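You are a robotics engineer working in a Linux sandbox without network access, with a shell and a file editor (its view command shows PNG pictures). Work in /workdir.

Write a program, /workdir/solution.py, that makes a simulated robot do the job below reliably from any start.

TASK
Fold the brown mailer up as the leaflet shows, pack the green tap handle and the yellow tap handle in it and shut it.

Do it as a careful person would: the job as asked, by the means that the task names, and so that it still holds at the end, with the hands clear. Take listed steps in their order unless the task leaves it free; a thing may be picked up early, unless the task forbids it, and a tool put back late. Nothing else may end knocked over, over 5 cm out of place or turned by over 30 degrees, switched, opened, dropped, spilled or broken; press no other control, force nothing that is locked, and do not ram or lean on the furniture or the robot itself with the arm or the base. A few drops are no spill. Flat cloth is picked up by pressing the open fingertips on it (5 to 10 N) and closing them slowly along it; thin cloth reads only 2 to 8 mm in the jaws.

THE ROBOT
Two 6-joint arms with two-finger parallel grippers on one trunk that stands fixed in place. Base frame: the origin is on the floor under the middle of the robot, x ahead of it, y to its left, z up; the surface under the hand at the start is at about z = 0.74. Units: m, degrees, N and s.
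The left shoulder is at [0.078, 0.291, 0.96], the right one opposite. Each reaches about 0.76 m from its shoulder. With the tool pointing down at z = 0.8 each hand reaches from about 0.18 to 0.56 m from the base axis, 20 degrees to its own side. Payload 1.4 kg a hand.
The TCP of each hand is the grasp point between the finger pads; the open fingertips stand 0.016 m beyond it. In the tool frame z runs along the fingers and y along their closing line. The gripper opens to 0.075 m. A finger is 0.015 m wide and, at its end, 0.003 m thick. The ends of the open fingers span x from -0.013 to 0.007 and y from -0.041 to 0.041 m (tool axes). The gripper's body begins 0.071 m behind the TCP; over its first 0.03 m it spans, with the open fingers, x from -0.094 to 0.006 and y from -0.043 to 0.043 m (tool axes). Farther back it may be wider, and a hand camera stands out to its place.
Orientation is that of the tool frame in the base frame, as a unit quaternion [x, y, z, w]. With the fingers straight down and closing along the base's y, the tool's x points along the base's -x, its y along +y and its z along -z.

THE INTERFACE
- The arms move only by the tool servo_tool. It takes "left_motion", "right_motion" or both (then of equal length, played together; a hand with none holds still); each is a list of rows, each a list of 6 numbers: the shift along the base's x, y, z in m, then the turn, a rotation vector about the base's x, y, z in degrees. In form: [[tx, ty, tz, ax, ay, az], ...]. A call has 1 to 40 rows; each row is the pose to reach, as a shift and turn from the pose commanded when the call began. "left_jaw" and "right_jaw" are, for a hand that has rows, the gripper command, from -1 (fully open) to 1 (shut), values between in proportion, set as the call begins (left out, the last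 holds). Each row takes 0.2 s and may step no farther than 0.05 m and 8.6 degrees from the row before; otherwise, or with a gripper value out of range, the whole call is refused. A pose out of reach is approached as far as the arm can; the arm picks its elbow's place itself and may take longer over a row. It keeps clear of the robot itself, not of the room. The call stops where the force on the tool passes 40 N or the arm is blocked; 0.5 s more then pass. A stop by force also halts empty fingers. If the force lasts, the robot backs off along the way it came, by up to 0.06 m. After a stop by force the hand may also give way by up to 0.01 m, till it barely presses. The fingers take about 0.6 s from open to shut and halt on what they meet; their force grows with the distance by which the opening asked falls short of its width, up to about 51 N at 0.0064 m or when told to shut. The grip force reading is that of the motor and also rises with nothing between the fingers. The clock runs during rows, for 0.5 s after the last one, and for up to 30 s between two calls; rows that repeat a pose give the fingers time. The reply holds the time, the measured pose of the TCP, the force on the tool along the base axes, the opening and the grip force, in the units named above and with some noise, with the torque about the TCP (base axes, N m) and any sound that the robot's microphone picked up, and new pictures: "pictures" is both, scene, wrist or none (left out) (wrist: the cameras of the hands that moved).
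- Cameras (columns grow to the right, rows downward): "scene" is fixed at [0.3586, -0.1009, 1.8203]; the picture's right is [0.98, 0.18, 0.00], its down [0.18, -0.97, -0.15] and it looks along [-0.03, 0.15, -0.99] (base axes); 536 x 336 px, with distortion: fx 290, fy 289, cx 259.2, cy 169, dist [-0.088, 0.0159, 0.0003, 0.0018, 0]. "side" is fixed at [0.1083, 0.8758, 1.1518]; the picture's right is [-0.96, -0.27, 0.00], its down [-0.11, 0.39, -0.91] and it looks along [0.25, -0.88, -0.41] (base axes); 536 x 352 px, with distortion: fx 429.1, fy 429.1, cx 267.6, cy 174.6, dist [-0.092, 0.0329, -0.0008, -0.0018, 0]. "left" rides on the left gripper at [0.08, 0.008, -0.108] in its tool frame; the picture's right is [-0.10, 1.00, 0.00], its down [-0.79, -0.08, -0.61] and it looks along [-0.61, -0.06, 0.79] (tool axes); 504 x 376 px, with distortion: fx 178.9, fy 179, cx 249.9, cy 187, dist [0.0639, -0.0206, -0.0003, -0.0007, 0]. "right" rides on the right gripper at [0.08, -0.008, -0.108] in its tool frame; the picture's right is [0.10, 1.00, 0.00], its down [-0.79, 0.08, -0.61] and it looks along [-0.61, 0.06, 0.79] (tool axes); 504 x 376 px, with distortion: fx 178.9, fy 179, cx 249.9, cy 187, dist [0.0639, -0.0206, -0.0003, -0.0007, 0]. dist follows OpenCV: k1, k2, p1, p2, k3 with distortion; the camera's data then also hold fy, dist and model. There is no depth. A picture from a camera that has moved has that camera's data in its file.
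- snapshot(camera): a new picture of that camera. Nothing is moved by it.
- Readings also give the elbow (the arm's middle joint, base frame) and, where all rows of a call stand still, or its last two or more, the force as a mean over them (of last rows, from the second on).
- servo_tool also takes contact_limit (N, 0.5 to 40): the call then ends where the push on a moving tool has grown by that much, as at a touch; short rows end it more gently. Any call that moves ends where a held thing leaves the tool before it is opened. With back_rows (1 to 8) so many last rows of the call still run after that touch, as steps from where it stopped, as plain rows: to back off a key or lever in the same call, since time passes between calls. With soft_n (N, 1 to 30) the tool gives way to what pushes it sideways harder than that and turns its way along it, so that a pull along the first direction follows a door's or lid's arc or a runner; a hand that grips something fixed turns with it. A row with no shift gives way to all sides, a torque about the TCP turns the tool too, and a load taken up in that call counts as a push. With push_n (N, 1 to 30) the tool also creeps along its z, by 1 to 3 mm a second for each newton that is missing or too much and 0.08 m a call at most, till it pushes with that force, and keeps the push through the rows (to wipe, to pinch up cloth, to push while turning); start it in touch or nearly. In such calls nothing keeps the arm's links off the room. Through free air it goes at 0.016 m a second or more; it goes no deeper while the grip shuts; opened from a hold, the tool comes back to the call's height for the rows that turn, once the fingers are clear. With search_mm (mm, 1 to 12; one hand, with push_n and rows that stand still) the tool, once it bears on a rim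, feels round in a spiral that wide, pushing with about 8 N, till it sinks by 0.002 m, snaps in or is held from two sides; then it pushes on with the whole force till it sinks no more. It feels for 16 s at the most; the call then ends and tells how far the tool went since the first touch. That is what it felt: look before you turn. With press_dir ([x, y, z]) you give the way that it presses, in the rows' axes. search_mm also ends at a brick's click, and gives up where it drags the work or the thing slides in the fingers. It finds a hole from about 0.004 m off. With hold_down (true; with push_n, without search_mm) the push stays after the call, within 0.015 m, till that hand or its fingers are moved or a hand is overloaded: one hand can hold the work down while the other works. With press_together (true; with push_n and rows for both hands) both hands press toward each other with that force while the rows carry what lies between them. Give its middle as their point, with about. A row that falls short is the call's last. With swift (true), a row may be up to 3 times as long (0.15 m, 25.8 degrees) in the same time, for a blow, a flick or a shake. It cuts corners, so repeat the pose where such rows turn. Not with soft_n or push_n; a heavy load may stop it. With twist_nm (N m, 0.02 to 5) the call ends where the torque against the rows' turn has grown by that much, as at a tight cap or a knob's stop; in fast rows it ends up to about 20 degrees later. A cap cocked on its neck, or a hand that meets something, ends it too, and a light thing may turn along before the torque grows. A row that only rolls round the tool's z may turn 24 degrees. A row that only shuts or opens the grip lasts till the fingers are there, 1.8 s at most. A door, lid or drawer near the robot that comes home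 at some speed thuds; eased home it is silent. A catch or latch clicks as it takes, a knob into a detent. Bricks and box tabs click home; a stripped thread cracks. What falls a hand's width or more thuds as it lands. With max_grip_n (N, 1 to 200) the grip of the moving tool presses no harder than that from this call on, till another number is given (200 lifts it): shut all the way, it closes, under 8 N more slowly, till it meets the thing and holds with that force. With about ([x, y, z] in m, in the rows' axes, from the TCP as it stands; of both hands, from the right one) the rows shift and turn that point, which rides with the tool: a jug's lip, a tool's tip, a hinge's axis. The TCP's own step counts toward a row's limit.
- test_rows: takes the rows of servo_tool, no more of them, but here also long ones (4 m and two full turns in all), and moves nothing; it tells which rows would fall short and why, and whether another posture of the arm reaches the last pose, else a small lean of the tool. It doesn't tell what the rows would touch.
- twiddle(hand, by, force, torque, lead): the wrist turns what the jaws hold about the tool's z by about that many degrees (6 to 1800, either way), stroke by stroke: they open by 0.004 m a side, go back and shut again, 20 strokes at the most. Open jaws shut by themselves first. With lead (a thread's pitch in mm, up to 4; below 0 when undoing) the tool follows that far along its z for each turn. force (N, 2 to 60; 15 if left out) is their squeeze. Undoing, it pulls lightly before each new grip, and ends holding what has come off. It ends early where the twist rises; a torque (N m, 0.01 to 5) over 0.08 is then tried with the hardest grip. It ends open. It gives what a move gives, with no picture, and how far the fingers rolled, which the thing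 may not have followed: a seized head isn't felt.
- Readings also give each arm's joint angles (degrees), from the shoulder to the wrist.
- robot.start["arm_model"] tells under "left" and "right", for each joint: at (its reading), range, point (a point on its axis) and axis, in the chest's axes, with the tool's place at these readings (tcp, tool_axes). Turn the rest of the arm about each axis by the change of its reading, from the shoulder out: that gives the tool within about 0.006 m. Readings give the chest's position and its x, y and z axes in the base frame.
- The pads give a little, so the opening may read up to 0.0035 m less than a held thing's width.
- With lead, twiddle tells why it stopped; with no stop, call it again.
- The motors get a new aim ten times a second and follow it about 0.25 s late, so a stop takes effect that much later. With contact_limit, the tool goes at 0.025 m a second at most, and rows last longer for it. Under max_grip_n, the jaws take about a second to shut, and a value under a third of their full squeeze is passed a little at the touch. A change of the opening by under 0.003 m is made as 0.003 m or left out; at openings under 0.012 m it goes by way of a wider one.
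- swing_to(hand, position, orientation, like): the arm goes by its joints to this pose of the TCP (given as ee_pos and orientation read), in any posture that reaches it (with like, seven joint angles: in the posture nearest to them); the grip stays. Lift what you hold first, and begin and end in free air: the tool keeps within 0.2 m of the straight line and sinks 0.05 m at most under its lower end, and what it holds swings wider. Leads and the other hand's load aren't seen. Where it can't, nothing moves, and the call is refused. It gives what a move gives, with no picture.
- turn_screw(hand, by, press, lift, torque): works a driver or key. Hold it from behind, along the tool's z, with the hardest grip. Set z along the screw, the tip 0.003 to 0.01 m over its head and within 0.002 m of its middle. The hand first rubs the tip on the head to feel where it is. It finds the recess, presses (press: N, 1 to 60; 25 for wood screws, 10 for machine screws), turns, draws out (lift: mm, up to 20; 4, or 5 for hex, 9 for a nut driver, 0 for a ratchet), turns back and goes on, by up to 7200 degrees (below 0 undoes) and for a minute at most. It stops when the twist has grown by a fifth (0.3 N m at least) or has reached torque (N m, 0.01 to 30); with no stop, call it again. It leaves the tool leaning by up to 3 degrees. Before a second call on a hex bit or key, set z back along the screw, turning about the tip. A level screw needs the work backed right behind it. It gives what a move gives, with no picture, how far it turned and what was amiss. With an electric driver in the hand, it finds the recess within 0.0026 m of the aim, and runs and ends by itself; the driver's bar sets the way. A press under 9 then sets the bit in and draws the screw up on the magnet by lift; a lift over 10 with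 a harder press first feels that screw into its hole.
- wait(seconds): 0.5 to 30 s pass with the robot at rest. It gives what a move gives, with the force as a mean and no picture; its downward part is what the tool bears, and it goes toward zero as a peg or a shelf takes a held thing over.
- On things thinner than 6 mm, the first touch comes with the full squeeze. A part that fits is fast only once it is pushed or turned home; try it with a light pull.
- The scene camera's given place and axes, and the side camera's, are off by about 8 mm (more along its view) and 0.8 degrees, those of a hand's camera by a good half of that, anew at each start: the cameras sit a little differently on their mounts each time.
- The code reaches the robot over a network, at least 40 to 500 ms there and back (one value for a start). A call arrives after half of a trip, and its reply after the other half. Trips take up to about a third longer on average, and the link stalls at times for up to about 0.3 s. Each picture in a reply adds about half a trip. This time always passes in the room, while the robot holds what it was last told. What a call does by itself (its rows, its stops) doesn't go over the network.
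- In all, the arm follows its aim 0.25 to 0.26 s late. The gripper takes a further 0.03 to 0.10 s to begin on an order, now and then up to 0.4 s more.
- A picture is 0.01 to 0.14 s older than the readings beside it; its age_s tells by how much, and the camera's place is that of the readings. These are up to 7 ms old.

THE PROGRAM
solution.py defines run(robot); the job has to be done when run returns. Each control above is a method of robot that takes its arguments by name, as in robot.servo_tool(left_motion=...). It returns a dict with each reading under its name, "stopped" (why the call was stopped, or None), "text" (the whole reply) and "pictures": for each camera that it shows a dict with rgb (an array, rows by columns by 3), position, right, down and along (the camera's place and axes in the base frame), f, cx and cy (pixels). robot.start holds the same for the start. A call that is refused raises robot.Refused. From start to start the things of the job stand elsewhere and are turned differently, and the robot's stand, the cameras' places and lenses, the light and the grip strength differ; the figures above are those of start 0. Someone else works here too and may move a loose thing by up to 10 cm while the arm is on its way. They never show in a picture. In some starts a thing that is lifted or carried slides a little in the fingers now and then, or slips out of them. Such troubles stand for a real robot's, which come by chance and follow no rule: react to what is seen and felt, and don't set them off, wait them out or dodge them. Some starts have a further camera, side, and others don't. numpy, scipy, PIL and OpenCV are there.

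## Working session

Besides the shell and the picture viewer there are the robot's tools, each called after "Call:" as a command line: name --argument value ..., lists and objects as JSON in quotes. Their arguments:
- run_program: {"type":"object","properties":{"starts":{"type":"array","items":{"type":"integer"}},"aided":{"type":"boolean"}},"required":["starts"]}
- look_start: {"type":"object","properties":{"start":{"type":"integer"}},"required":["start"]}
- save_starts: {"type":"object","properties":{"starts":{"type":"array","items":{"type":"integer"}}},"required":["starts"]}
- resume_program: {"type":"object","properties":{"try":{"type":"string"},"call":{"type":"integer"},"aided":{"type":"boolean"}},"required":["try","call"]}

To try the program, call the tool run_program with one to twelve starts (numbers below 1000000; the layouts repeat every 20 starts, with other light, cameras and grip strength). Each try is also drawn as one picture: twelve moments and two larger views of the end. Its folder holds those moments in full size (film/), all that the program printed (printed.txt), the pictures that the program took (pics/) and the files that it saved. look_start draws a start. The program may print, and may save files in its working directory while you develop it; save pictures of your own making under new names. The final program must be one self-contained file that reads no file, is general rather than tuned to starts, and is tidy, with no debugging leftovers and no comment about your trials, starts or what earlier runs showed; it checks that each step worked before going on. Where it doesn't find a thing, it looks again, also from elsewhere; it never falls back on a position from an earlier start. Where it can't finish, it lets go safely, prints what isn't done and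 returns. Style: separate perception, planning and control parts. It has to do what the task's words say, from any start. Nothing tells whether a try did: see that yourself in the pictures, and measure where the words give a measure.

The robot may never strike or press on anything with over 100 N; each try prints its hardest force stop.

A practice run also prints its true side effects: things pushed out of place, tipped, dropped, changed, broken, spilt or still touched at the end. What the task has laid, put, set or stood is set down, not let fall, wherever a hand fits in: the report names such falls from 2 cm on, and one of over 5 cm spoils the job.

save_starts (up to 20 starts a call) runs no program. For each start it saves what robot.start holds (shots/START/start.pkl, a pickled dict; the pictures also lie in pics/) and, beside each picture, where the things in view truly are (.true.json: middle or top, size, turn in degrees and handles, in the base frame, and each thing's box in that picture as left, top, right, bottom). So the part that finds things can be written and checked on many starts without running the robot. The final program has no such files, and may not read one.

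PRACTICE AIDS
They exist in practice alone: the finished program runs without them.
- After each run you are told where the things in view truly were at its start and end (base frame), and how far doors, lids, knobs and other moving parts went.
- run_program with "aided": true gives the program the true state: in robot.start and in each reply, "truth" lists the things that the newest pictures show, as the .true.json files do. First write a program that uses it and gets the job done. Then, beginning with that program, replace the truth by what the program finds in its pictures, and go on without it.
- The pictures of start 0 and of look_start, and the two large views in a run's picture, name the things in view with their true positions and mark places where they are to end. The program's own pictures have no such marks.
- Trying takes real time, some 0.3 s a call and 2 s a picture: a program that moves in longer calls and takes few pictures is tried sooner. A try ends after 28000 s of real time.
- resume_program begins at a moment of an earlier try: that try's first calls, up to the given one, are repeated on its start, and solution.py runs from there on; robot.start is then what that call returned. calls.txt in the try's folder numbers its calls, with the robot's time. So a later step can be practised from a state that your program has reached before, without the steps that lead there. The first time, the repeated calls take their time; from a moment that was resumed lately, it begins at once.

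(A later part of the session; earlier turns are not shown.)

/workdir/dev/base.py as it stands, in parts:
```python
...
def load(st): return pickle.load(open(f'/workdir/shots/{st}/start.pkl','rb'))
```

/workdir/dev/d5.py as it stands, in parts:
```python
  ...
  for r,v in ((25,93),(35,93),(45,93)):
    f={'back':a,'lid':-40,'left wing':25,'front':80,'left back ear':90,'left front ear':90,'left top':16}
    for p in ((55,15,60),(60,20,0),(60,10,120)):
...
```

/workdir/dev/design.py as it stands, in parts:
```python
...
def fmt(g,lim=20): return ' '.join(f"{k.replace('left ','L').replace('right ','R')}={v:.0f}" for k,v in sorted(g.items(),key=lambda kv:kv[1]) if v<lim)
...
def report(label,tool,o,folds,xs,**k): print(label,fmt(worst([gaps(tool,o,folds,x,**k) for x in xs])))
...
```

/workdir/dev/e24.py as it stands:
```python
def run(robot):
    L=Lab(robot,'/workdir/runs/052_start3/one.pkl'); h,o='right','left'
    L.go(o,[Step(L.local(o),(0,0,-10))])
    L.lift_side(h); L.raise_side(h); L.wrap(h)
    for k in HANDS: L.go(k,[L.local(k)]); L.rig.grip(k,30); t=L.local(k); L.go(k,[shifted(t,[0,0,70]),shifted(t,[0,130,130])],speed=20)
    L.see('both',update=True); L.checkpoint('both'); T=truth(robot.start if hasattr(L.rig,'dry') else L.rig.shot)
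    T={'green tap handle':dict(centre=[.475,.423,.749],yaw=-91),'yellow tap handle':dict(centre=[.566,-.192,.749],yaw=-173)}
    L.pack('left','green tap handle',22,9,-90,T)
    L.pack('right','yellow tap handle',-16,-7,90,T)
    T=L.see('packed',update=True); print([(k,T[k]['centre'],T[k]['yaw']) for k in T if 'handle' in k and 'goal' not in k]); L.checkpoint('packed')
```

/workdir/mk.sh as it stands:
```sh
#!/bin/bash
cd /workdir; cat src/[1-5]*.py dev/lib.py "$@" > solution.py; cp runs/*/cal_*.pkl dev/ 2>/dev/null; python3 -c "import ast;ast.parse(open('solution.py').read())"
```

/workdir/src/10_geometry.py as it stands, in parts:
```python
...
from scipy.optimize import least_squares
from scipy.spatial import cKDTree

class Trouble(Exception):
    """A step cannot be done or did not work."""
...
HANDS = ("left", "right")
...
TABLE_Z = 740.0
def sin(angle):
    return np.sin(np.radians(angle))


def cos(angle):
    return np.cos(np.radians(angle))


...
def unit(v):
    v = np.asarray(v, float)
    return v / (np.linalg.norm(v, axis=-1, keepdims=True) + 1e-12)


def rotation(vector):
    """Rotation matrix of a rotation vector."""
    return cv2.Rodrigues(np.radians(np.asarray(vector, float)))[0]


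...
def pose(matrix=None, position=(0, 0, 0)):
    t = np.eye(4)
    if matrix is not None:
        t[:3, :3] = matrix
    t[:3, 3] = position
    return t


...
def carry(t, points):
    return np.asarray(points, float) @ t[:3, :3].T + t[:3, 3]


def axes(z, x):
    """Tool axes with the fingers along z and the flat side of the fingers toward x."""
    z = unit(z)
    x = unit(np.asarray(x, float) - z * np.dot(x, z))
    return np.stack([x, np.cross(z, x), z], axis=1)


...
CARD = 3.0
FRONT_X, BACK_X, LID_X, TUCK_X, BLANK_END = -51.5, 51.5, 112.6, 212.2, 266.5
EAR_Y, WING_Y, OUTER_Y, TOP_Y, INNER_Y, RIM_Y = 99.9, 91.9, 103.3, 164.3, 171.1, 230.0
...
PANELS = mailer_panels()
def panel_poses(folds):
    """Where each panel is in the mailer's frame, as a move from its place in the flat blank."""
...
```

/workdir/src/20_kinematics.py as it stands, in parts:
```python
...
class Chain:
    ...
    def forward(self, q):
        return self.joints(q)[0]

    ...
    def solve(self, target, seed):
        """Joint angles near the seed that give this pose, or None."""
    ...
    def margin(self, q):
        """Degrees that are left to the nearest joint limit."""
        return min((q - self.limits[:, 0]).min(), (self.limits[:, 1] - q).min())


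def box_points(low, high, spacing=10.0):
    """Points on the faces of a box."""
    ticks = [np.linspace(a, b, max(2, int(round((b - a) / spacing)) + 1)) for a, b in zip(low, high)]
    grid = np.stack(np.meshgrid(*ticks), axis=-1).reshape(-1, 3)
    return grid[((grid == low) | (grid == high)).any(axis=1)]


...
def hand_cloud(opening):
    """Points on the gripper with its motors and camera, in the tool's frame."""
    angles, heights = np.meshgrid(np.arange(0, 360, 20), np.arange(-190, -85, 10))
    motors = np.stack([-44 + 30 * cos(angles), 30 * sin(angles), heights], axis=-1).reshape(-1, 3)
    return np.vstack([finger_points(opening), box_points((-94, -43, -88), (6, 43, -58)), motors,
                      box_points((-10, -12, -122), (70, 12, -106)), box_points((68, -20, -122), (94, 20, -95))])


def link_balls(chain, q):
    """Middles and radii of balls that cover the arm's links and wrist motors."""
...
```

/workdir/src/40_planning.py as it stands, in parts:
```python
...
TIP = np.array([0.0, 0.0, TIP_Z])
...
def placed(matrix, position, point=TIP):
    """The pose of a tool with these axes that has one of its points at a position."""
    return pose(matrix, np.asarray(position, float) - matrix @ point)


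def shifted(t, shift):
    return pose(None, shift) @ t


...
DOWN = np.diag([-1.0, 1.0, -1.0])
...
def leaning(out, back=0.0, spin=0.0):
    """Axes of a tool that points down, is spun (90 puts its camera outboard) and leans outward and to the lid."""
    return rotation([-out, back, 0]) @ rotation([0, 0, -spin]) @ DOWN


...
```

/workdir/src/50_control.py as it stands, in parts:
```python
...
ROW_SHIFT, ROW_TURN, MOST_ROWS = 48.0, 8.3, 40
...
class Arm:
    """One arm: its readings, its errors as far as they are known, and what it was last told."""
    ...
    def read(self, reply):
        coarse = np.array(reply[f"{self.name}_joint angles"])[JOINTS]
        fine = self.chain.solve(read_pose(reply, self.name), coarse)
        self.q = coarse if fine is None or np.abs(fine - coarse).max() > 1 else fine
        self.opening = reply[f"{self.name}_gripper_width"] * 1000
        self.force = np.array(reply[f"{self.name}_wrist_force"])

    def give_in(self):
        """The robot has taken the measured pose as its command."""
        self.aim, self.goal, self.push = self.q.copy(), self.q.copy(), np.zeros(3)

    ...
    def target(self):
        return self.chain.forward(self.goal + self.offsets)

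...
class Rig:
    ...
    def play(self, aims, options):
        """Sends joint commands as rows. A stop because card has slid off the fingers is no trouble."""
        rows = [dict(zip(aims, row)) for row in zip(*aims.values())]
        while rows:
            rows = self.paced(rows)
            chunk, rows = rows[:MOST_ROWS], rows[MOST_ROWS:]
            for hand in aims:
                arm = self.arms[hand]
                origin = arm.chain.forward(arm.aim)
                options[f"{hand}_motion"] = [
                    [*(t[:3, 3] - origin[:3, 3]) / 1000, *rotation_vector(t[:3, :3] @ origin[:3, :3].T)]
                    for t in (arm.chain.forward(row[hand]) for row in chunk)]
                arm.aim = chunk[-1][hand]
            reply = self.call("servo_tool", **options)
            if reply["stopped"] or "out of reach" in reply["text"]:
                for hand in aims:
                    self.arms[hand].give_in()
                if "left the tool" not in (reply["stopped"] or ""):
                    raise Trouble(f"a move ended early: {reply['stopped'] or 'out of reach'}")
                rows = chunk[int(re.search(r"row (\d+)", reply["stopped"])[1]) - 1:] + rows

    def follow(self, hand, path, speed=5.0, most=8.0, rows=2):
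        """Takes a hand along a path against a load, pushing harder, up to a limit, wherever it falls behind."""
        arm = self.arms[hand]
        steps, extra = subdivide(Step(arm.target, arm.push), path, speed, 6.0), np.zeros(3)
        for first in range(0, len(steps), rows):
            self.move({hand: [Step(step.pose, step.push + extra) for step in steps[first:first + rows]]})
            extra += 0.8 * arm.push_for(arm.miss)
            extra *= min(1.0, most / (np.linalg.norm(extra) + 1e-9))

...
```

Call:
resume_program --try "052_start3" --call 254 --aided true

```text
start 3: the program ran to its end; ended at 797 s after 109 calls; force stops 0; side effects: none; picture: runs/055_start3/film.png
truly, at the start (base frame, m): brown mailer middle [0.368, 0.042, 0.741], turned -90.0 degrees; green tap handle middle [0.475, 0.423, 0.749], turned -91.0 degrees; brown mailer inside top [0.372, 0.042, 0.743], turned -90.0 degrees; yellow tap handle middle [0.566, -0.192, 0.749], turned -173.0 degrees; brown mailer left wall top middle [0.368, 0.21, 0.741], turned to -0.0 degrees (shut 90.0, open 0.0); brown mailer left outer wall middle [0.368, 0.176, 0.741], turned to -0.0 degrees (shut 90.0, open 0.0); brown mailer left inner wall middle [0.368, 0.243, 0.741], turned to -0.0 degrees (shut 90.0, open 0.0); brown mailer left front ear middle [0.287, 0.165, 0.741], turned to -0.0 degrees (shut 90.0, open 0.0); brown mailer left back ear middle [0.449, 0.165, 0.741], turned to 0.0 degrees (shut 90.0, open 0.0); brown mailer front wall middle [0.286, 0.042, 0.741], turned to 0.0 degrees (shut 90.0, open 0.0); brown mailer back wall middle [0.45, 0.042, 0.741], turned to -0.0 degrees (shut 90.0, open 0.0); brown mailer left lid wing middle [0.53, 0.157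, 0.741], turned to 0.0 degrees (shut 90.0, open 0.0); brown mailer lid middle [0.531, 0.043, 0.741], turned to -0.0 degrees (shut 90.0, open 0.0); brown mailer right front ear middle [0.288, -0.08, 0.741], turned to -0.0 degrees (shut 90.0, open 0.0); brown mailer right outer wall middle [0.368, -0.092, 0.741], turned to -0.0 degrees (shut 90.0, open 0.0); brown mailer right inner wall middle [0.368, -0.158, 0.741], turned to -0.0 degrees (shut 90.0, open 0.0)
truly, at the end (base frame, m): brown mailer middle [0.414, 0.04, 0.741], turned -88.0 degrees; green tap handle middle [0.475, 0.423, 0.749], turned -91.0 degrees; brown mailer inside top [0.418, 0.04, 0.743], turned -88.0 degrees; yellow tap handle middle [0.397, 0.029, 0.752], turned -89.0 degrees; brown mailer right wall top middle [0.418, -0.06, 0.803], turned to 83.8 degrees (shut 90.0, open 0.0); brown mailer left lid wing middle [0.496, 0.157, 0.841], turned to 0.1 degrees (shut 90.0, open 0.0); brown mailer right lid wing middle [0.497, -0.07, 0.846], turned to 20.6 degrees (shut 90.0, open 0.0); brown mailer left wall top middle [0.411, 0.14, 0.803], turned to 84.0 degrees (shut 90.0, open 0.0); brown mailer right outer wall middle [0.418, -0.064, 0.772], turned to 89.6 degrees (shut 90.0, open 0.0); brown mailer right front ear middle [0.388, -0.061, 0.771], turned to 89.4 degrees (shut 90.0, open 0.0); brown mailer right inner wall middle [0.417, -0.056, 0.774], turned to 95.4 degrees (shut 90.0, open 0.0); brown mailer right back ear middle [0.447, -0.059, 0.771], turned to 89.4 degrees (shut 90.0, open 0.0); brown mailer left outer wall middle [0.411, 0.143, 0.772], turned to 89.6 degrees (shut 90.0, open 0.0); brown mailer left inner wall middle [0.411, 0.136, 0.774], turned to 95.3 degrees (shut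 90.0, open 0.0); brown mailer left front ear middle [0.382, 0.139, 0.771], turned to 89.4 degrees (shut 90.0, open 0.0); brown mailer lid middle [0.499, 0.043, 0.841], turned to -39.6 degrees (shut 90.0, open 0.0)
truly, parts that move: brown mailer left wall top turns from 90 (shut) to 0 (open) degrees: -0 at the start, -0 to 86.1 on the way, 84 at the end; brown mailer left outer wall turns from 90 (shut) to 0 (open) degrees: -0 at the start, -0 to 90.3 on the way, 89.6 at the end; brown mailer left inner wall turns from 90 (shut) to 0 (open) degrees: -0 at the start, -0 to 95.8 on the way, 95.3 at the end; brown mailer left front ear turns from 90 (shut) to 0 (open) degrees: -0 at the start, -0 to 89.8 on the way, 89.4 at the end; brown mailer left back ear turns from 90 (shut) to 0 (open) degrees: 0 at the start, 0 to 89.8 on the way, 89.4 at the end; brown mailer front wall turns from 90 (shut) to 0 (open) degrees: 0 at the start, 0 to 89.2 on the way, 89.2 at the end; brown mailer back wall turns from 90 (shut) to 0 (open) degrees: -0 at the start, -0 to 89.1 on the way, 89.1 at the end; brown mailer left lid wing turns from 90 (shut) to 0 (open) degrees: 0 at the start, 0 to 0.1 on the way, 0.1 at the end
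side arc | F=88 Lbe=90 Lfe=90 Lo=90 Lt=85 Li=95 Rbe=90 Rfe=83 Ro=4 Rt=59 Ri=12 Rw=21 M=[412.0, 38.0, 741.0],2.0,t0 | l[0, -1, 0]F[0, 0, -10]/11 r[4, 10, 5]F[0, 2, -4]/3
side rest | B=88 F=88 Lbe=90 Lfe=90 Lo=90 Lt=85 Li=95 Rfe=83 Rt=29 Ri=1 M=[413.0, 38.0, 742.0],2.0,t0 | l[0, -1, 0]F[0, 0, -10]/9 r[-1, -1, -1]/3
pinch 2.4
raised | F=88 Lbe=89 Lfe=89 Lo=90 Lt=85 Li=95 Rbe=90 Rfe=88 Ro=79 Rt=24 Ri=-2 Rw=21 M=[410.0, 37.0, 742.0],1.0,t0 | l[0, -1, 0]F[0, 0, -10]/10 r[-1, 10, -2]/4
side released | B=88 F=88 lid=-40 Lbe=90 Lfe=90 Lo=90 Lt=86 Li=95 Rt=29 Ri=2 Rw=21 M=[412.0, 38.0, 742.0],2.0,t0 | l[0, -1, 0]F[0, 0, -10]/10 r[-3, 0, 0]/1
outer up | F=88 Lbe=90 Lfe=90 Lo=90 Lt=86 Li=95 Rbe=90 Rfe=90 Ro=90 Rt=29 Ri=2 Rw=21 M=[412.0, 38.0, 742.0],2.0,t1 | l[0, -1, 0]F[0, 0, -10]/11 r[1, -2, 0]F[0, 2, 0]/2
phi58 | F=88 Lbe=90 Lfe=90 Lo=90 Lt=86 Li=95 Rbe=90 Rfe=90 Ro=90 Rt=52 Ri=8 Rw=21 M=[412.0, 40.0, 741.0],2.0,t0 | l[0, -2, 0]F[0, 0, -10]/10 r[4, -4, 4]F[0, 1, -2]/1
phi116 | F=88 Lbe=90 Lfe=90 Lo=90 Lt=86 Li=95 Rbe=89 Rfe=89 Ro=87 Rt=93 Ri=21 Rw=21 M=[412.0, 40.0, 741.0],2.0,t0 | l[0, -2, 0]F[0, 0, -10]/10 r[3, 0, 1]F[0, -1, -3]/3
shut 14.0 | F=88 Lbe=90 Lfe=90 Lo=90 Lt=86 Li=94 Rbe=89 Rfe=89 Ro=89 Rt=78 Ri=91 Rw=21 M=[413.0, 40.0, 742.0],2.0,t1 | l[-1, -3, 0]F[0, 0, -10]/1 r[-2, -5, -4]/3
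shut 12.6 | F=88 Lbe=90 Lfe=90 Lo=90 Lt=86 Li=95 Rbe=90 Rfe=90 Ro=90 Rt=73 Ri=99 Rw=21 M=[413.0, 40.0, 741.0],2.0,t0 | l[-1, -3, 0]F[0, 0, -10]/2 r[-2, -5, -5]/4
shut 11.6 | F=88 Lbe=90 Lfe=90 Lo=90 Lt=86 Li=95 Rbe=90 Rfe=90 Ro=90 Rt=70 Ri=104 Rw=21 M=[413.0, 40.0, 741.0],2.0,t0 | l[-1, -3, 0]F[0, 0, -10]/1 r[-3, -5, -5]/3
shut 8.4 | F=88 Lbe=90 Lfe=90 Lo=90 Lt=86 Li=95 Rbe=90 Rfe=90 Ro=90 Rt=69 Ri=111 Rw=21 M=[413.0, 40.0, 742.0],2.0,t0 | l[-1, -3, -1]F[0, 0, -10]/1 r[-3, -2, -5]/1
eased 1 | F=88 Lbe=90 Lfe=90 Lo=90 Lt=86 Li=95 Rbe=89 Rfe=89 Ro=90 Rt=83 Ri=97 Rw=21 M=[413.0, 40.0, 742.0],2.0,t0 | l[-1, -2, -1]F[0, 0, -10]/2 r[4, 0, 12]F[0, 0, -14]/8
both | Lbe=89 Lfe=89 Lo=90 Lt=84 Li=95 Rbe=89 Rfe=89 Ro=90 Rt=84 Ri=95 Rw=21 M=[414.0, 40.0, 741.0],2.0,t0 | l[-21, 5, -21]/2 r[-1, 1, 0]/1
green tap handle grip 0.0 [-1.  -0.4 -0.8]
0.0 [4.6 1.  1. ]
yellow tap handle grip 35.2 [-3.1  0.  -0.3]
35.2 [-4.7 -1.7 -2.7]
packed | Lbe=89 Lfe=89 Lo=90 Lt=84 Li=95 Rbe=89 Rfe=89 Ro=90 Rt=84 Ri=95 Rw=21 M=[414.0, 40.0, 741.0],2.0,t0 | l[-16, 6, -21]/2 r[-3, 0, -2]/1
[('green tap handle', [0.475, 0.423, 0.749], -91.0), ('yellow tap handle', [0.397, 0.029, 0.752], -89.0)]
```

```bash
cd /workdir; grep -n wait runs/055_start3/calls.txt; cat dev/sheet.py
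```

```text
122:122 284.5 s wait
153:153 351.8 s wait
201:201 463.1 s wait
214:214 492.8 s wait
241:241 541.2 s wait
254:254 566.1 s wait
326:326 707.3 s wait
363:363 796.4 s wait
import sys,glob
from PIL import Image,ImageDraw
def sheet(files,cols,scale=1,crop=None,out='/workdir/v/s.png',rot=False):
    ims=[]
    for f in files:
        im=Image.open(f).convert('RGB')
        if rot and ('left' in f or 'right' in f): im=im.rotate(180)
        if crop: im=im.crop(crop)
        im=im.resize((int(im.width*scale),int(im.height*scale)),Image.LANCZOS)
        ImageDraw.Draw(im).text((3,3),f.split('/')[-1][:-4],fill=(255,0,0)); ims.append(im)
    w=max(i.width for i in ims);h=max(i.height for i in ims)
    W=Image.new('RGB',(w*cols,h*((len(ims)+cols-1)//cols)))
    for k,i in enumerate(ims): W.paste(i,(w*(k%cols),h*(k//cols)))
    W.save(out)
if __name__=='__main__':
    a=sys.argv[1:]
    fs=[f for p in a[2:] for f in sorted(glob.glob(p))]
    sheet(fs,int(a[0]),float(a[1]))
```

```bash
cd /workdir; python3 - <<'EOF'
s=open('src/50_control.py').read()
old=s[s.index("            if reply[\"stopped\"] or \"out of reach\" in reply[\"text\"]:"):s.index("    def follow(self")]
new='''            if "left the tool" in (reply["stopped"] or ""):
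                held = {hand: arm.aim for hand, arm in self.arms.items()}
                rows = [{**held, **row} for row in chunk[int(re.search(r"row (\\d+)", reply["stopped"])[1]) - 1:] + rows]
                for arm in self.arms.values():
                    arm.aim = arm.q.copy()
            elif reply["stopped"] or "out of reach" in reply["text"]:
                for arm in self.arms.values():
                    arm.give_in()
                raise Trouble(f"a move ended early: {reply['stopped'] or 'out of reach'}")

'''
s=s.replace(old,new).replace('''            chunk, rows = rows[:MOST_ROWS], rows[MOST_ROWS:]
            for hand in aims:''','''            chunk, rows = rows[:MOST_ROWS], rows[MOST_ROWS:]
            for hand in chunk[0]:''')
open('src/50_control.py','w').write(s)
EOF
./mk.sh dev/lab.py dev/e24.py
```

```text
(no output)
```

Call:
resume_program --try "052_start3" --call 254 --aided true

```text
start 3: the program ran to its end; ended at 781 s after 98 calls; force stops 0; side effects: none; picture: runs/056_start3/film.png
truly, at the start (base frame, m): brown mailer middle [0.368, 0.042, 0.741], turned -90.0 degrees; green tap handle middle [0.475, 0.423, 0.749], turned -91.0 degrees; brown mailer inside top [0.372, 0.042, 0.743], turned -90.0 degrees; yellow tap handle middle [0.566, -0.192, 0.749], turned -173.0 degrees; brown mailer left wall top middle [0.368, 0.21, 0.741], turned to -0.0 degrees (shut 90.0, open 0.0); brown mailer left outer wall middle [0.368, 0.176, 0.741], turned to -0.0 degrees (shut 90.0, open 0.0); brown mailer left inner wall middle [0.368, 0.243, 0.741], turned to -0.0 degrees (shut 90.0, open 0.0); brown mailer left front ear middle [0.287, 0.165, 0.741], turned to -0.0 degrees (shut 90.0, open 0.0);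 brown mailer left back ear middle [0.449, 0.165, 0.741], turned to 0.0 degrees (shut 90.0, open 0.0); brown mailer front wall middle [0.286, 0.042, 0.741], turned to 0.0 degrees (shut 90.0, open 0.0); brown mailer back wall middle [0.45, 0.042, 0.741], turned to -0.0 degrees (shut 90.0, open 0.0); brown mailer left lid wing middle [0.53, 0.157, 0.741], turned to 0.0 degrees (shut 90.0, open 0.0); brown mailer lid middle [0.531, 0.043, 0.741], turned to -0.0 degrees (shut 90.0, open 0.0); brown mailer right front ear middle [0.288, -0.08, 0.741], turned to -0.0 degrees (shut 90.0, open 0.0); brown mailer right outer wall middle [0.368, -0.092, 0.741], turned to -0.0 degrees (shut 90.0, open 0.0); brown mailer right inner wall middle [0.368, -0.158, 0.741], turned to -0.0 degrees (shut 90.0, open 0.0)
truly, at the end (base frame, m): brown mailer middle [0.412, 0.04, 0.741], turned -88.0 degrees; green tap handle middle [0.429, 0.05, 0.752], turned 91.0 degrees; brown mailer inside top [0.416, 0.04, 0.743], turned -88.0 degrees; yellow tap handle middle [0.395, 0.033, 0.752], turned -89.0 degrees; brown mailer left lid wing middle [0.494, 0.156, 0.841], turned to 0.1 degrees (shut 90.0, open 0.0); brown mailer left wall top middle [0.409, 0.14, 0.803], turned to 85.6 degrees (shut 90.0, open 0.0); brown mailer right wall top middle [0.415, -0.06, 0.803], turned to 83.2 degrees (shut 90.0, open 0.0); brown mailer right lid wing middle [0.494, -0.071, 0.846], turned to 21.1 degrees (shut 90.0, open 0.0); brown mailer left outer wall middle [0.409, 0.143, 0.772], turned to 89.5 degrees (shut 90.0, open 0.0); brown mailer left inner wall middle [0.409, 0.136, 0.773], turned to 93.7 degrees (shut 90.0, open 0.0); brown mailer left front ear middle [0.38, 0.139, 0.771], turned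 to 89.4 degrees (shut 90.0, open 0.0); brown mailer right outer wall middle [0.415, -0.064, 0.772], turned to 89.6 degrees (shut 90.0, open 0.0); brown mailer right inner wall middle [0.415, -0.057, 0.774], turned to 96.1 degrees (shut 90.0, open 0.0); brown mailer right back ear middle [0.444, -0.059, 0.771], turned to 89.4 degrees (shut 90.0, open 0.0); brown mailer lid middle [0.497, 0.042, 0.84], turned to -39.6 degrees (shut 90.0, open 0.0); brown mailer front wall middle [0.36, 0.038, 0.772], turned to 89.2 degrees (shut 90.0, open 0.0)
truly, parts that move: brown mailer left wall top turns from 90 (shut) to 0 (open) degrees: -0 at the start, -0 to 86.3 on the way, 85.6 at the end; brown mailer left outer wall turns from 90 (shut) to 0 (open) degrees: -0 at the start, -0 to 90.2 on the way, 89.5 at the end; brown mailer left inner wall turns from 90 (shut) to 0 (open) degrees: -0 at the start, -0 to 95.4 on the way, 93.7 at the end; brown mailer left front ear turns from 90 (shut) to 0 (open) degrees: -0 at the start, -0 to 89.7 on the way, 89.4 at the end; brown mailer left back ear turns from 90 (shut) to 0 (open) degrees: 0 at the start, 0 to 89.7 on the way, 89.4 at the end; brown mailer front wall turns from 90 (shut) to 0 (open) degrees: 0 at the start, 0 to 89.2 on the way, 89.2 at the end; brown mailer back wall turns from 90 (shut) to 0 (open) degrees: -0 at the start, -0 to 89.1 on the way, 89.1 at the end; brown mailer left lid wing turns from 90 (shut) to 0 (open) degrees: 0 at the start, 0 to 0.1 on the way, 0.1 at the end
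side arc | F=88 Lbe=90 Lfe=90 Lo=90 Lt=85 Li=95 Rbe=90 Rfe=83 Ro=4 Rt=59 Ri=12 Rw=21 M=[412.0, 38.0, 741.0],2.0,t0 | l[0, -1, 0]F[0, 0, -10]/11 r[4, 10, 5]F[0, 2, -4]/3
side rest | B=88 F=88 Lbe=90 Lfe=90 Lo=90 Lt=85 Li=95 Rfe=83 Rt=29 Ri=1 M=[413.0, 38.0, 742.0],2.0,t0 | l[0, -1, 0]F[0, 0, -10]/9 r[-1, -1, -1]/3
pinch 2.2
raised | F=88 Lbe=89 Lfe=89 Lo=90 Lt=86 Li=95 Rbe=90 Rfe=88 Ro=80 Rt=23 Ri=-2 Rw=21 M=[410.0, 37.0, 742.0],0.0,t0 | l[0, -1, 0]F[0, 0, -10]/11 r[0, 9, -1]/2
side released | B=88 F=88 lid=-40 Lbe=90 Lfe=90 Lo=90 Lt=86 Li=95 Rt=28 Ri=2 Rw=21 M=[411.0, 38.0, 742.0],1.0,t0 | l[0, -1, 0]F[0, 0, -10]/10 r[-2, 0, 0]/1
outer up | F=88 Lbe=90 Lfe=90 Lo=90 Lt=86 Li=94 Rbe=90 Rfe=90 Ro=90 Rt=28 Ri=2 Rw=21 M=[411.0, 38.0, 743.0],1.0,t1 | l[0, -1, 0]F[0, 0, -10]/10 r[0, -2, 1]F[0, 2, 0]/2
phi58 | F=88 Lbe=90 Lfe=90 Lo=90 Lt=86 Li=94 Rbe=90 Rfe=90 Ro=90 Rt=51 Ri=8 Rw=21 M=[412.0, 40.0, 741.0],2.0,t0 | l[0, -3, 0]F[0, 0, -10]/11 r[5, -4, 3]F[0, 1, -2]/2
phi116 | F=88 Lbe=90 Lfe=90 Lo=90 Lt=86 Li=94 Rbe=89 Rfe=89 Ro=87 Rt=93 Ri=21 Rw=21 M=[412.0, 40.0, 741.0],2.0,t0 | l[0, -3, 0]F[0, 0, -10]/11 r[3, 1, 0]F[0, -1, -3]/3
shut 8.6 | F=88 Lbe=90 Lfe=90 Lo=90 Lt=86 Li=94 Rbe=90 Rfe=90 Ro=90 Rt=68 Ri=112 Rw=21 M=[412.0, 40.0, 742.0],2.0,t0 | l[0, -3, 0]F[0, 0, -10]/11 r[2, -2, -4]/1
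eased 1 | F=88 Lbe=90 Lfe=90 Lo=90 Lt=86 Li=94 Rbe=89 Rfe=89 Ro=90 Rt=84 Ri=97 Rw=21 M=[412.0, 40.0, 741.0],2.0,t0 | l[0, -3, 0]F[0, 0, -10]/11 r[4, 1, 12]F[0, 0, -14]/8
both | Lbe=89 Lfe=89 Lo=90 Lt=86 Li=94 Rbe=89 Rfe=89 Ro=90 Rt=83 Ri=96 Rw=21 M=[412.0, 40.0, 741.0],2.0,t0 | l[1, -2, 1]/1 r[-1, 2, -1]/1
green tap handle grip 35.2 [0.4 0.1 0.1]
35.2 [4.1 0.6 0. ]
yellow tap handle grip 35.2 [0.5 0.  0.5]
35.2 [-3.4 -2.1 -2.8]
packed | Lbe=89 Lfe=89 Lo=90 Lt=86 Li=94 Rbe=89 Rfe=89 Ro=90 Rt=83 Ri=96 Rw=21 M=[412.0, 40.0, 741.0],2.0,t0 | l[0, -2, -2]/1 r[-3, 1, -1]/2
[('green tap handle', [0.429, 0.05, 0.752], 91.0), ('yellow tap handle', [0.395, 0.033, 0.752], -89.0)]
```

```bash
cd /workdir; grep -n wait runs/056_start3/calls.txt | tail -2; ls runs/056_start3/pics | tail -8; ls runs/056_start3/film; cd dev; python3 sheet.py 2 1.4 $(ls ../runs/056_start3/pics/*.png | tail -4)
```

```text
314:314 690.5 s wait
352:352 780.8 s wait
388_left.json
388_left.png
392_right.json
392_right.png
406_right.json
406_right.png
409_side.json
409_side.png
00_564s.png
01_595s.png
02_595s.png
03_631s.png
04_664s.png
05_664s.png
06_701s.png
07_701s.png
08_738s.png
09_779s.png
10_779s.png
11_781s.png
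```

View /workdir/v/s.png

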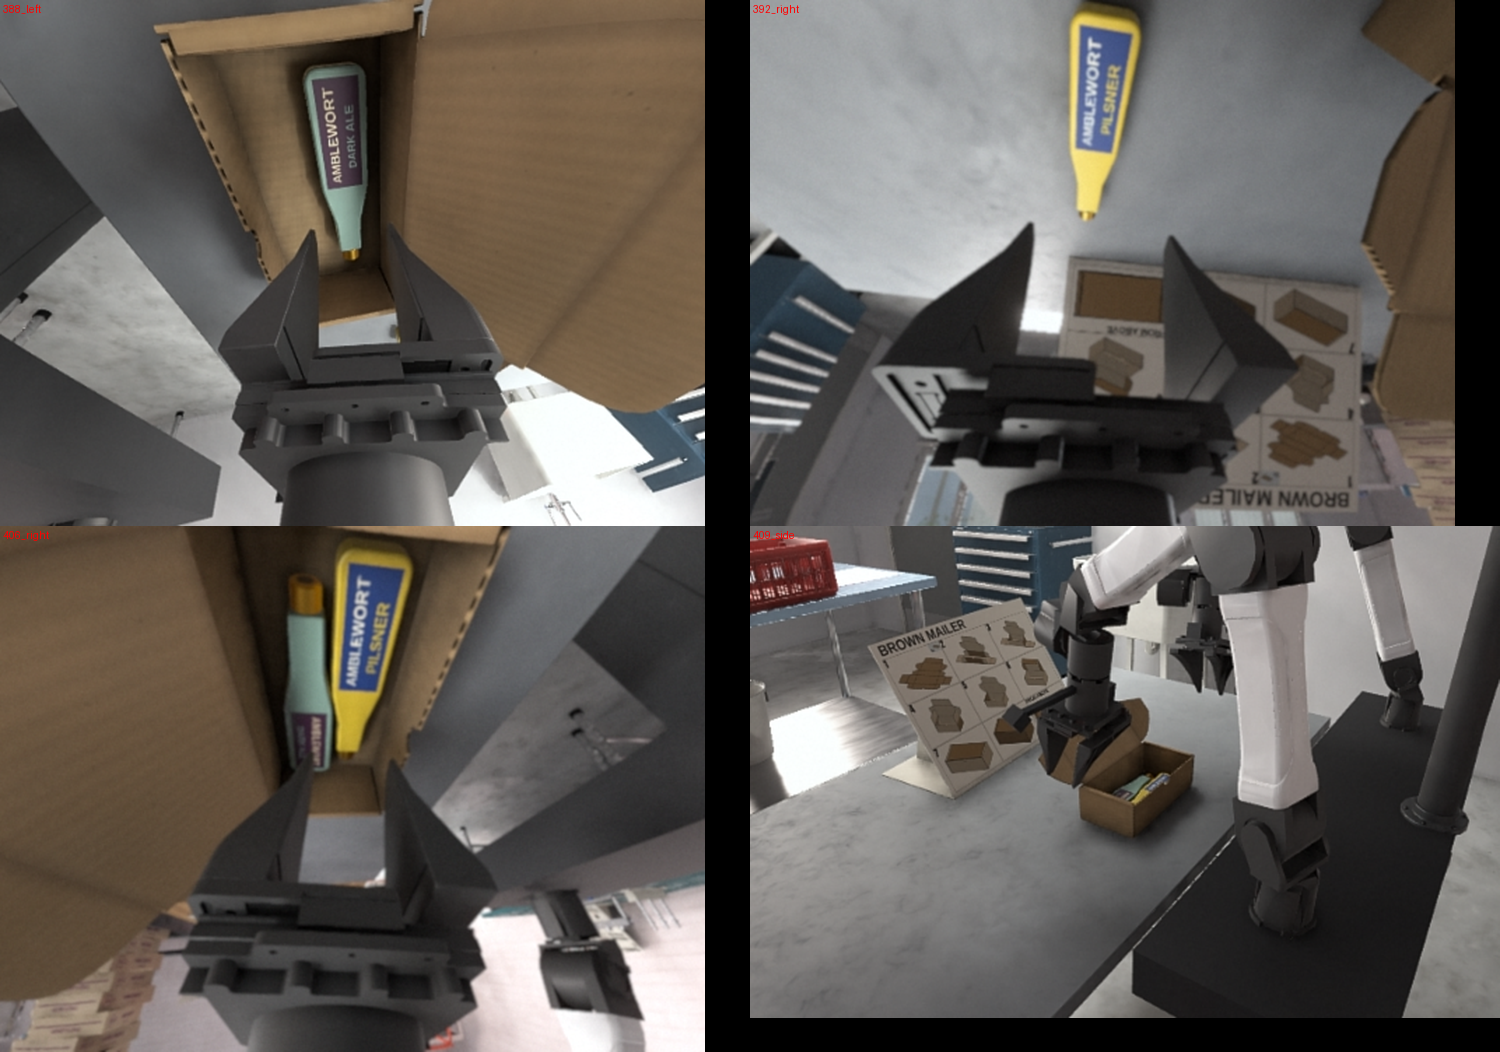

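```bash
cd /workdir; cat dev/base.py; cat > src/45_routes.py <<'EOF'
def panel_points(outline, spacing=5.0):
    """Points all over a panel of the flat blank, in the middle of the card."""
    corners = np.array([c[:2] for c in outline], np.float32)
    grid = np.stack(np.meshgrid(*map(np.arange, corners.min(axis=0), corners.max(axis=0), [spacing] * 2)), axis=-1)
    points = [p for p in grid.reshape(-1, 2) if cv2.pointPolygonTest(corners, tuple(map(float, p)), False) > 0]
    for a, b in zip(corners, np.roll(corners, -1, axis=0)):
        points += list(np.linspace(a, b, int(np.linalg.norm(b - a) / spacing) + 1, endpoint=False))
    return np.c_[points, np.full(len(points), CARD / 2)]


PANEL_POINTS = {name: panel_points(panel[3]) for name, panel in PANELS.items()}
BALL = unit(box_points((-1, -1, -1), (1, 1, 1), 0.4))
DETOURS = [(0, 0, 60), (0, 0, 130), (0, 70, 20), (0, 80, 90), (0, 160, 60), (0, 150, 150), (-70, 0, 120),
           (-70, 120, 120), (60, 80, 120)]


def mailer_points(place, folds):
    return np.vstack([carry(place @ t, PANEL_POINTS[name]) for name, t in panel_poses(folds).items()])


class Router:
    """Finds a way for one arm through free air, past some things and the other arm."""

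    def __init__(self, chain, side, opening, things, other, load=np.empty((0, 3))):
        self.chain, self.side = chain, side
        cloud = np.vstack([hand_cloud(int(round(opening / 5)) * 5), load])
        self.cloud = cloud[np.unique(np.round(cloud / 9), axis=0, return_index=True)[1]]
        links = other.middles[:, None] + other.radii[:, None, None] * BALL
        self.trees = cKDTree(things), cKDTree(np.vstack([other.hand, links.reshape(-1, 3)]))

    def gaps(self, q):
        """The gaps to the things, the other arm, the table and the trunk."""
        hand = carry(self.chain.forward(q), self.cloud)
        middles, radii = (part[8:] for part in link_balls(self.chain, q))
        gaps = [min(tree.query(hand, distance_upper_bound=45)[0].min(),
                    (tree.query(middles, distance_upper_bound=90)[0] - radii).min()) for tree in self.trees]
        return np.array(gaps + [min(distance(hand).min(), (distance(middles) - radii).min())
                                for distance in (lambda p: p[:, 2] - TABLE_Z, trunk_distance)])

    def marks(self, q):
        return carry(self.chain.forward(q), [TIP, (90, 0, -110), (-94, 0, -60), (-44, 0, -200)])

    def span(self, a, b):
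        """About how far the hand goes between two postures."""
        return max(np.linalg.norm(self.marks(a) - self.marks(b), axis=1).max(), 2.0 * np.abs(a - b).max())

    def stops(self, q):
        """Postures near this one that may lead round an obstacle."""
        tool = self.chain.forward(q)
        poses = [tool @ pose(None, (0, 0, -50))] + [shifted(tool, np.multiply(d, (1, self.side, 1))) for d in DETOURS]
        return [s for s in (self.chain.solve(t, q) for t in poses) if s is not None and self.chain.margin(s) > 8]

    def route(self, start, end, room):
        """Postures from start to end, the ends left out. Less room is asked for near an end that has less."""
        ends = [(self.marks(q), self.gaps(q)) for q in (start, end)]

        def clear(q):
            marks = self.marks(q)
            need = np.min([gaps - 3 + 0.25 * np.linalg.norm(marks - at, axis=1).max() for at, gaps in ends], axis=0)
            return np.all(self.gaps(q) >= np.minimum(need, room * np.array([1, 1, 1, 0.5])))

        def open_between(a, b):
            line = np.linspace(a, b, int(self.span(a, b) / 10) + 2)[1:-1]
            return all(map(clear, line[2::5])) and all(map(clear, line))

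        if open_between(start, end):
            return []
        rest = self.chain.solve(placed(DOWN, (360, 330 * self.side, TABLE_Z + 200)), self.chain.rest)
        nodes = [start, end] + list(filter(clear, self.stops(start) + self.stops(end)
                                           + self.stops((start + end) / 2) + [rest]))
        costs = np.array([[self.span(a, b) + 40 for b in nodes] for a in nodes])
        checked = set()
        while True:
            before = dijkstra(costs, indices=1, return_predecessors=True)[1]
            if before[0] < 0:
                return None
            way = [0]
            while way[-1] != 1:
                way.append(before[way[-1]])
            for i, j in zip(way, way[1:]):
                if (i, j) not in checked and not open_between(nodes[i], nodes[j]):
                    costs[i, j] = costs[j, i] = np.inf
                    break
                checked.add((i, j))
            else:
                return [nodes[i] for i in way[1:-1]]

    def plan(self, start, target):
        """Tool poses that lead from a posture to the target."""
        ends = [q for q in (self.chain.solve(target, seed) for seed in (start, self.chain.rest, start * [0, 1, 1, 0, 1, 0]))
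                if q is not None and self.chain.margin(q) > 2]
        for room in (28.0, 18.0, 10.0) if ends else ():
            stops = self.route(start, ends[0], room)
            if stops is not None:
                stops = [start] + stops + ends[:1]
                return [self.chain.forward(q) for a, b in zip(stops, stops[1:])
                        for q in np.linspace(a, b, int(self.span(a, b) / 30) + 2)[1:]]
        raise Trouble("there is no free way for an arm")


EOF
sed -i 's/^from scipy.spatial import cKDTree/from scipy.sparse.csgraph import dijkstra\nfrom scipy.spatial import cKDTree/' src/10_geometry.py
cd dev; python3 - <<'EOF'
from base import *
S=load(3);a=Arm('left',S);print(a.chain.rest,a.chain.limits, a.q)
EOF
```

```text
import pickle,glob,re,sys
exec(''.join(open(f).read() for f in sorted(glob.glob('/workdir/src/[1-5]*.py')))+open('/workdir/dev/lib.py').read())
def load(st): return pickle.load(open(f'/workdir/shots/{st}/start.pkl','rb'))
[16.86 14.47 89.56 75.81 90.42 16.58] [[-148.  173.]
 [ -88.  118.]
 [   2.  175.]
 [ -88.   88.]
 [   2.  178.]
 [-118.  118.]] [16.97 14.46 89.54 75.81 90.54 16.6 ]
```

```bash
cd /workdir/dev; cat > d6.py <<'EOF'
from design import *
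BOX={'back':89,'front':89,**{f'{h} {n}':a for h in HANDS for n,a in (('outer',90),('top',86),('inner',94),('front ear',90),('back ear',90))}}
def F(l,t=0,w=0,rw=0): return {**BOX,'lid':l,'tuck':t,'left wing':w,'right wing':rw}
def wallpinch(lam=50,v=55,z=44): return placed(leaning(lam,0,90),[FRONT_X,v,z],(1.5,0,16))
def tp(l,t,lam,cam=1,yaw=0): return panel_poses(F(l,t))['tuck']@placed(rotation([0,yaw,0])@axes((-cos(lam),-sin(lam),0),cam*np.array([-sin(lam),cos(lam),0])),[246,60,1.5],(1.5,0,16))
if __name__=='__main__':
  for X in (340,380,420):
    kw=dict(leaf=580,other=(wallpinch(),0))
    report(f'X{X} holder',wallpinch(),0,F(20),(X,),leaf=580,skip=('front',))
    for lam in (50,65):
      for cam in (1,-1):
        print(X,lam,cam,' | '.join(f"{l},{t}: "+fmt(gaps(tp(l,t,lam,cam),0,F(l,t),X,skip=('tuck',),**kw),15) for l,t in ((-40,0),(-20,0),(20,0),(0,50),(-20,90),(-30,120))))
EOF
python3 d6.py
```

```text
X340 holder Ltop=6 Linner=6 Lfront ear=9 Louter=10 tuck=17
340 50 1 -40,0: joint=-50 | -20,0: joint=13 | 20,0:  | 0,50:  | -20,90: joint=13 | -30,120: joint=-27 trunk=-17
340 50 -1 -40,0: joint=-15 | -20,0: joint=13 | 20,0: joint=8 | 0,50: joint=15 | -20,90:  | -30,120: joint=-17 Lwing=5
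340 65 1 -40,0: joint=-50 | -20,0:  | 20,0:  | 0,50:  | -20,90: joint=11 | -30,120: joint=-23 trunk=13
340 65 -1 -40,0: joint=7 Lwing=11 | -20,0: joint=9 Lwing=11 | 20,0: joint=6 Lwing=11 | 0,50: Lwing=7 joint=15 | -20,90: Lwing=4 | -30,120: joint=-8 Lwing=0 lid=11
X380 holder Ltop=6 Linner=6 Lfront ear=9 Louter=10 tuck=17
380 50 1 -40,0: joint=-50 | -20,0: joint=-1 | 20,0:  | 0,50:  | -20,90:  | -30,120: joint=-18
380 50 -1 -40,0: joint=-50 | -20,0: joint=14 | 20,0: joint=10 | 0,50:  | -20,90:  | -30,120: joint=-8 Lwing=5
380 65 1 -40,0: joint=-50 | -20,0:  | 20,0:  | 0,50:  | -20,90:  | -30,120: joint=-14
380 65 -1 -40,0: joint=-7 leaf=4 Lwing=11 | -20,0: joint=10 Lwing=11 | 20,0: joint=9 Lwing=11 | 0,50: Lwing=7 | -20,90: Lwing=4 | -30,120: joint=0 Lwing=0 lid=11
X420 holder Ltop=6 Linner=6 Lfront ear=9 Louter=10 tuck=17
420 50 1 -40,0: joint=-50 | -20,0: joint=-50 | 20,0:  | 0,50:  | -20,90:  | -30,120: joint=-10
420 50 -1 -40,0: joint=-50 | -20,0: joint=-26 | 20,0: joint=12 | 0,50:  | -20,90:  | -30,120: joint=-0 Lwing=5
420 65 1 -40,0: joint=-50 | -20,0: joint=5 | 20,0:  | 0,50:  | -20,90:  | -30,120: joint=-6
420 65 -1 -40,0: joint=-50 Lwing=11 | -20,0: Lwing=11 joint=12 | 20,0: joint=11 Lwing=11 | 0,50: Lwing=7 | -20,90: Lwing=4 | -30,120: Lwing=0 joint=8 lid=11
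```

```bash
cd /workdir/dev; cat > d7.py <<'EOF'
from d6 import *
def wp(l,w,lam,cam,o=50,r=38,u=166,tw=0):
    R=rotation([0,tw,0])@axes((-cos(lam),-sin(lam),0),cam*np.array([-sin(lam),cos(lam),0]))
    n=R[:,1]*np.sign(R[2,1])
    p=np.array([u,WING_Y+r*cos(w),1.5+r*sin(w)])+np.array([0,sin(w),-cos(w)])*4
    return panel_poses(F(l))['lid']@placed(R,p-n*(o/2+1.2),(1.5,0,16))
def corner(l,t,o,rho=32,v=20,lam=0,sp=90):
    P=panel_poses(F(l,t));a=carry(P['lid'],[TUCK_X-rho,v,0]);b=carry(P['tuck'],[TUCK_X+rho,v,0]);c=carry(P['lid'],[TUCK_X,v,1.5])
    m=(a+b)/2;z=unit(m-c);z=z*cos(lam)+np.array([0,-1,0])*sin(lam)
    return placed(axes(z,(0,np.sign(sp),0)),m,(1.5,0,16)),np.linalg.norm(a-b)
if __name__=='__main__':
  for X in (370,410):
    kw=dict(leaf=580,other=(wallpinch(),0))
    for l in (-10,5):
     for lam,cam in ((50,-1),(62,-1),(75,1)):
        print(X,l,lam,cam,' | '.join(f"{w}: "+fmt(gaps(wp(l,w,lam,cam,o),o,F(l,55,w),X,**kw),13) for w,o in ((-12,50),(45,50),(90,50),(130,50),(172,5))))
    for lam in (0,15,30):
      for sp in (90,-90):
        print('corner',X,lam,sp,' | '.join(f"{l},{t}: "+fmt(gaps(corner(l,t,0,lam=lam,sp=sp)[0],int(corner(l,t,0)[1]),F(l,t,94,94),X,leaf=580),13) for l,t in ((-10,55),(0,55),(20,55),(0,115),(57,115),(72,112))))
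EOF
python3 d7.py
```

```text
370 -10 50 -1 -12: Lwing=-0 | 45: Lwing=6 | 90: Lwing=10 | 130: Lwing=8 | 172: Lwing=-1 lid=0 tuck=8 joint=10
370 -10 62 -1 -12: Lwing=0 | 45: Lwing=8 | 90:  | 130: Lwing=10 joint=13 | 172: Lwing=-1 lid=0 joint=8
370 -10 75 1 -12: Lwing=-0 joint=13 | 45: Lwing=7 joint=13 | 90: Lwing=12 | 130: Lwing=9 | 172: Lwing=-1 tuck=-1 lid=0
370 5 50 -1 -12: Lwing=-0 | 45: Lwing=6 | 90: Lwing=10 | 130: Lwing=8 | 172: Lwing=-1 lid=0 tuck=8 joint=9
370 5 62 -1 -12: Lwing=0 | 45: Lwing=8 | 90:  | 130: Lwing=10 joint=12 | 172: Lwing=-1 lid=0 joint=7
370 5 75 1 -12: Lwing=-0 | 45: Lwing=7 | 90: Lwing=12 | 130: Lwing=9 | 172: Lwing=-1 tuck=-1 lid=0
corner 370 0 90 -10,55: joint=-50 | 0,55: joint=-50 | 20,55: joint=-50 | 0,115: joint=-50 lid=8 tuck=8 | 57,115: lid=8 tuck=8 | 72,112: lid=8 tuck=8 front=9
corner 370 0 -90 -10,55: joint=-50 | 0,55: joint=-50 | 20,55: joint=-50 | 0,115: joint=-50 lid=8 tuck=8 | 57,115: joint=-17 lid=8 tuck=8 | 72,112: joint=-19 lid=8 tuck=8 front=9
corner 370 15 90 -10,55: joint=-50 tuck=12 lid=12 | 0,55: joint=-50 lid=12 tuck=12 | 20,55: joint=-50 lid=12 tuck=12 | 0,115: joint=-50 lid=7 tuck=7 | 57,115: lid=7 tuck=7 | 72,112: lid=7 tuck=7 front=8
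corner 370 15 -90 -10,55: joint=-50 tuck=8 lid=8 | 0,55: joint=-50 lid=8 tuck=8 | 20,55: joint=-26 lid=8 tuck=8 | 0,115: joint=-17 lid=5 tuck=5 | 57,115: joint=-8 lid=5 tuck=5 | 72,112: joint=-8 front=5 lid=5 tuck=5
corner 370 30 90 -10,55: joint=-50 tuck=9 lid=9 | 0,55: joint=-50 lid=9 tuck=9 | 20,55: joint=-50 lid=9 tuck=9 | 0,115: joint=-50 lid=5 tuck=5 | 57,115: lid=5 tuck=5 | 72,112: front=6 lid=6 tuck=6
corner 370 30 -90 -10,55: joint=-50 tuck=3 lid=3 | 0,55: joint=-50 lid=3 tuck=3 | 20,55: joint=-5 lid=3 tuck=3 | 0,115: lid=1 tuck=1 joint=3 Lwing=9 | 57,115: joint=-2 lid=1 tuck=1 Lwing=9 | 72,112: joint=-0 front=2 tuck=2 lid=2 Lwing=10 Ltop=10 Lfront ear=11 Linner=11 Louter=12
410 -10 50 -1 -12: Lwing=-0 | 45: Lwing=6 | 90: Lwing=10 | 130: Lwing=8 | 172: Lwing=-1 lid=0 tuck=8 joint=12
410 -10 62 -1 -12: Lwing=0 leaf=12 | 45: Lwing=8 | 90:  | 130: Lwing=10 | 172: Lwing=-1 lid=0 joint=9
410 -10 75 1 -12: Lwing=-0 joint=13 | 45: Lwing=7 joint=13 | 90: Lwing=12 joint=13 | 130: Lwing=9 | 172: Lwing=-1 tuck=-1 lid=0
410 5 50 -1 -12: Lwing=-0 | 45: Lwing=6 | 90: Lwing=10 | 130: Lwing=8 | 172: Lwing=-1 lid=0 tuck=8 joint=11
410 5 62 -1 -12: Lwing=0 | 45: Lwing=8 | 90:  | 130: Lwing=10 | 172: Lwing=-1 lid=0 joint=9
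410 5 75 1 -12: Lwing=-0 | 45: Lwing=7 | 90: Lwing=12 | 130: Lwing=9 | 172: Lwing=-1 tuck=-1 lid=0
corner 410 0 90 -10,55: joint=-50 | 0,55: joint=-50 | 20,55: joint=-50 | 0,115: joint=-50 lid=8 tuck=8 | 57,115: lid=8 tuck=8 | 72,112: lid=8 tuck=8 front=9
corner 410 0 -90 -10,55: joint=-50 | 0,55: joint=-50 | 20,55: joint=-50 | 0,115: joint=-50 lid=8 tuck=8 | 57,115: joint=-12 lid=8 tuck=8 | 72,112: joint=-13 lid=8 tuck=8 front=9
corner 410 15 90 -10,55: joint=-50 tuck=12 lid=12 | 0,55: joint=-50 lid=12 tuck=12 | 20,55: joint=-50 lid=12 tuck=12 | 0,115: joint=-50 lid=7 tuck=7 | 57,115: lid=7 tuck=7 | 72,112: lid=7 tuck=7 front=8
corner 410 15 -90 -10,55: joint=-50 tuck=8 lid=8 | 0,55: joint=-50 lid=8 tuck=8 | 20,55: joint=-50 lid=8 tuck=8 | 0,115: joint=-50 lid=5 tuck=5 | 57,115: joint=-4 lid=5 tuck=5 | 72,112: joint=-3 front=5 lid=5 tuck=5
corner 410 30 90 -10,55: joint=-50 tuck=9 lid=9 | 0,55: joint=-50 lid=9 tuck=9 | 20,55: joint=-50 lid=9 tuck=9 | 0,115: joint=-50 lid=5 tuck=5 | 57,115: lid=5 tuck=5 | 72,112: front=6 lid=6 tuck=6
corner 410 30 -90 -10,55: joint=-50 tuck=3 lid=3 | 0,55: joint=-50 lid=3 tuck=3 | 20,55: joint=-20 lid=3 tuck=3 | 0,115: joint=-11 lid=1 tuck=1 Lwing=9 | 57,115: joint=1 lid=1 tuck=1 Lwing=9 | 72,112: front=2 tuck=2 lid=2 joint=3 Lwing=10 Ltop=10 Lfront ear=11 Linner=11 Louter=12
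```

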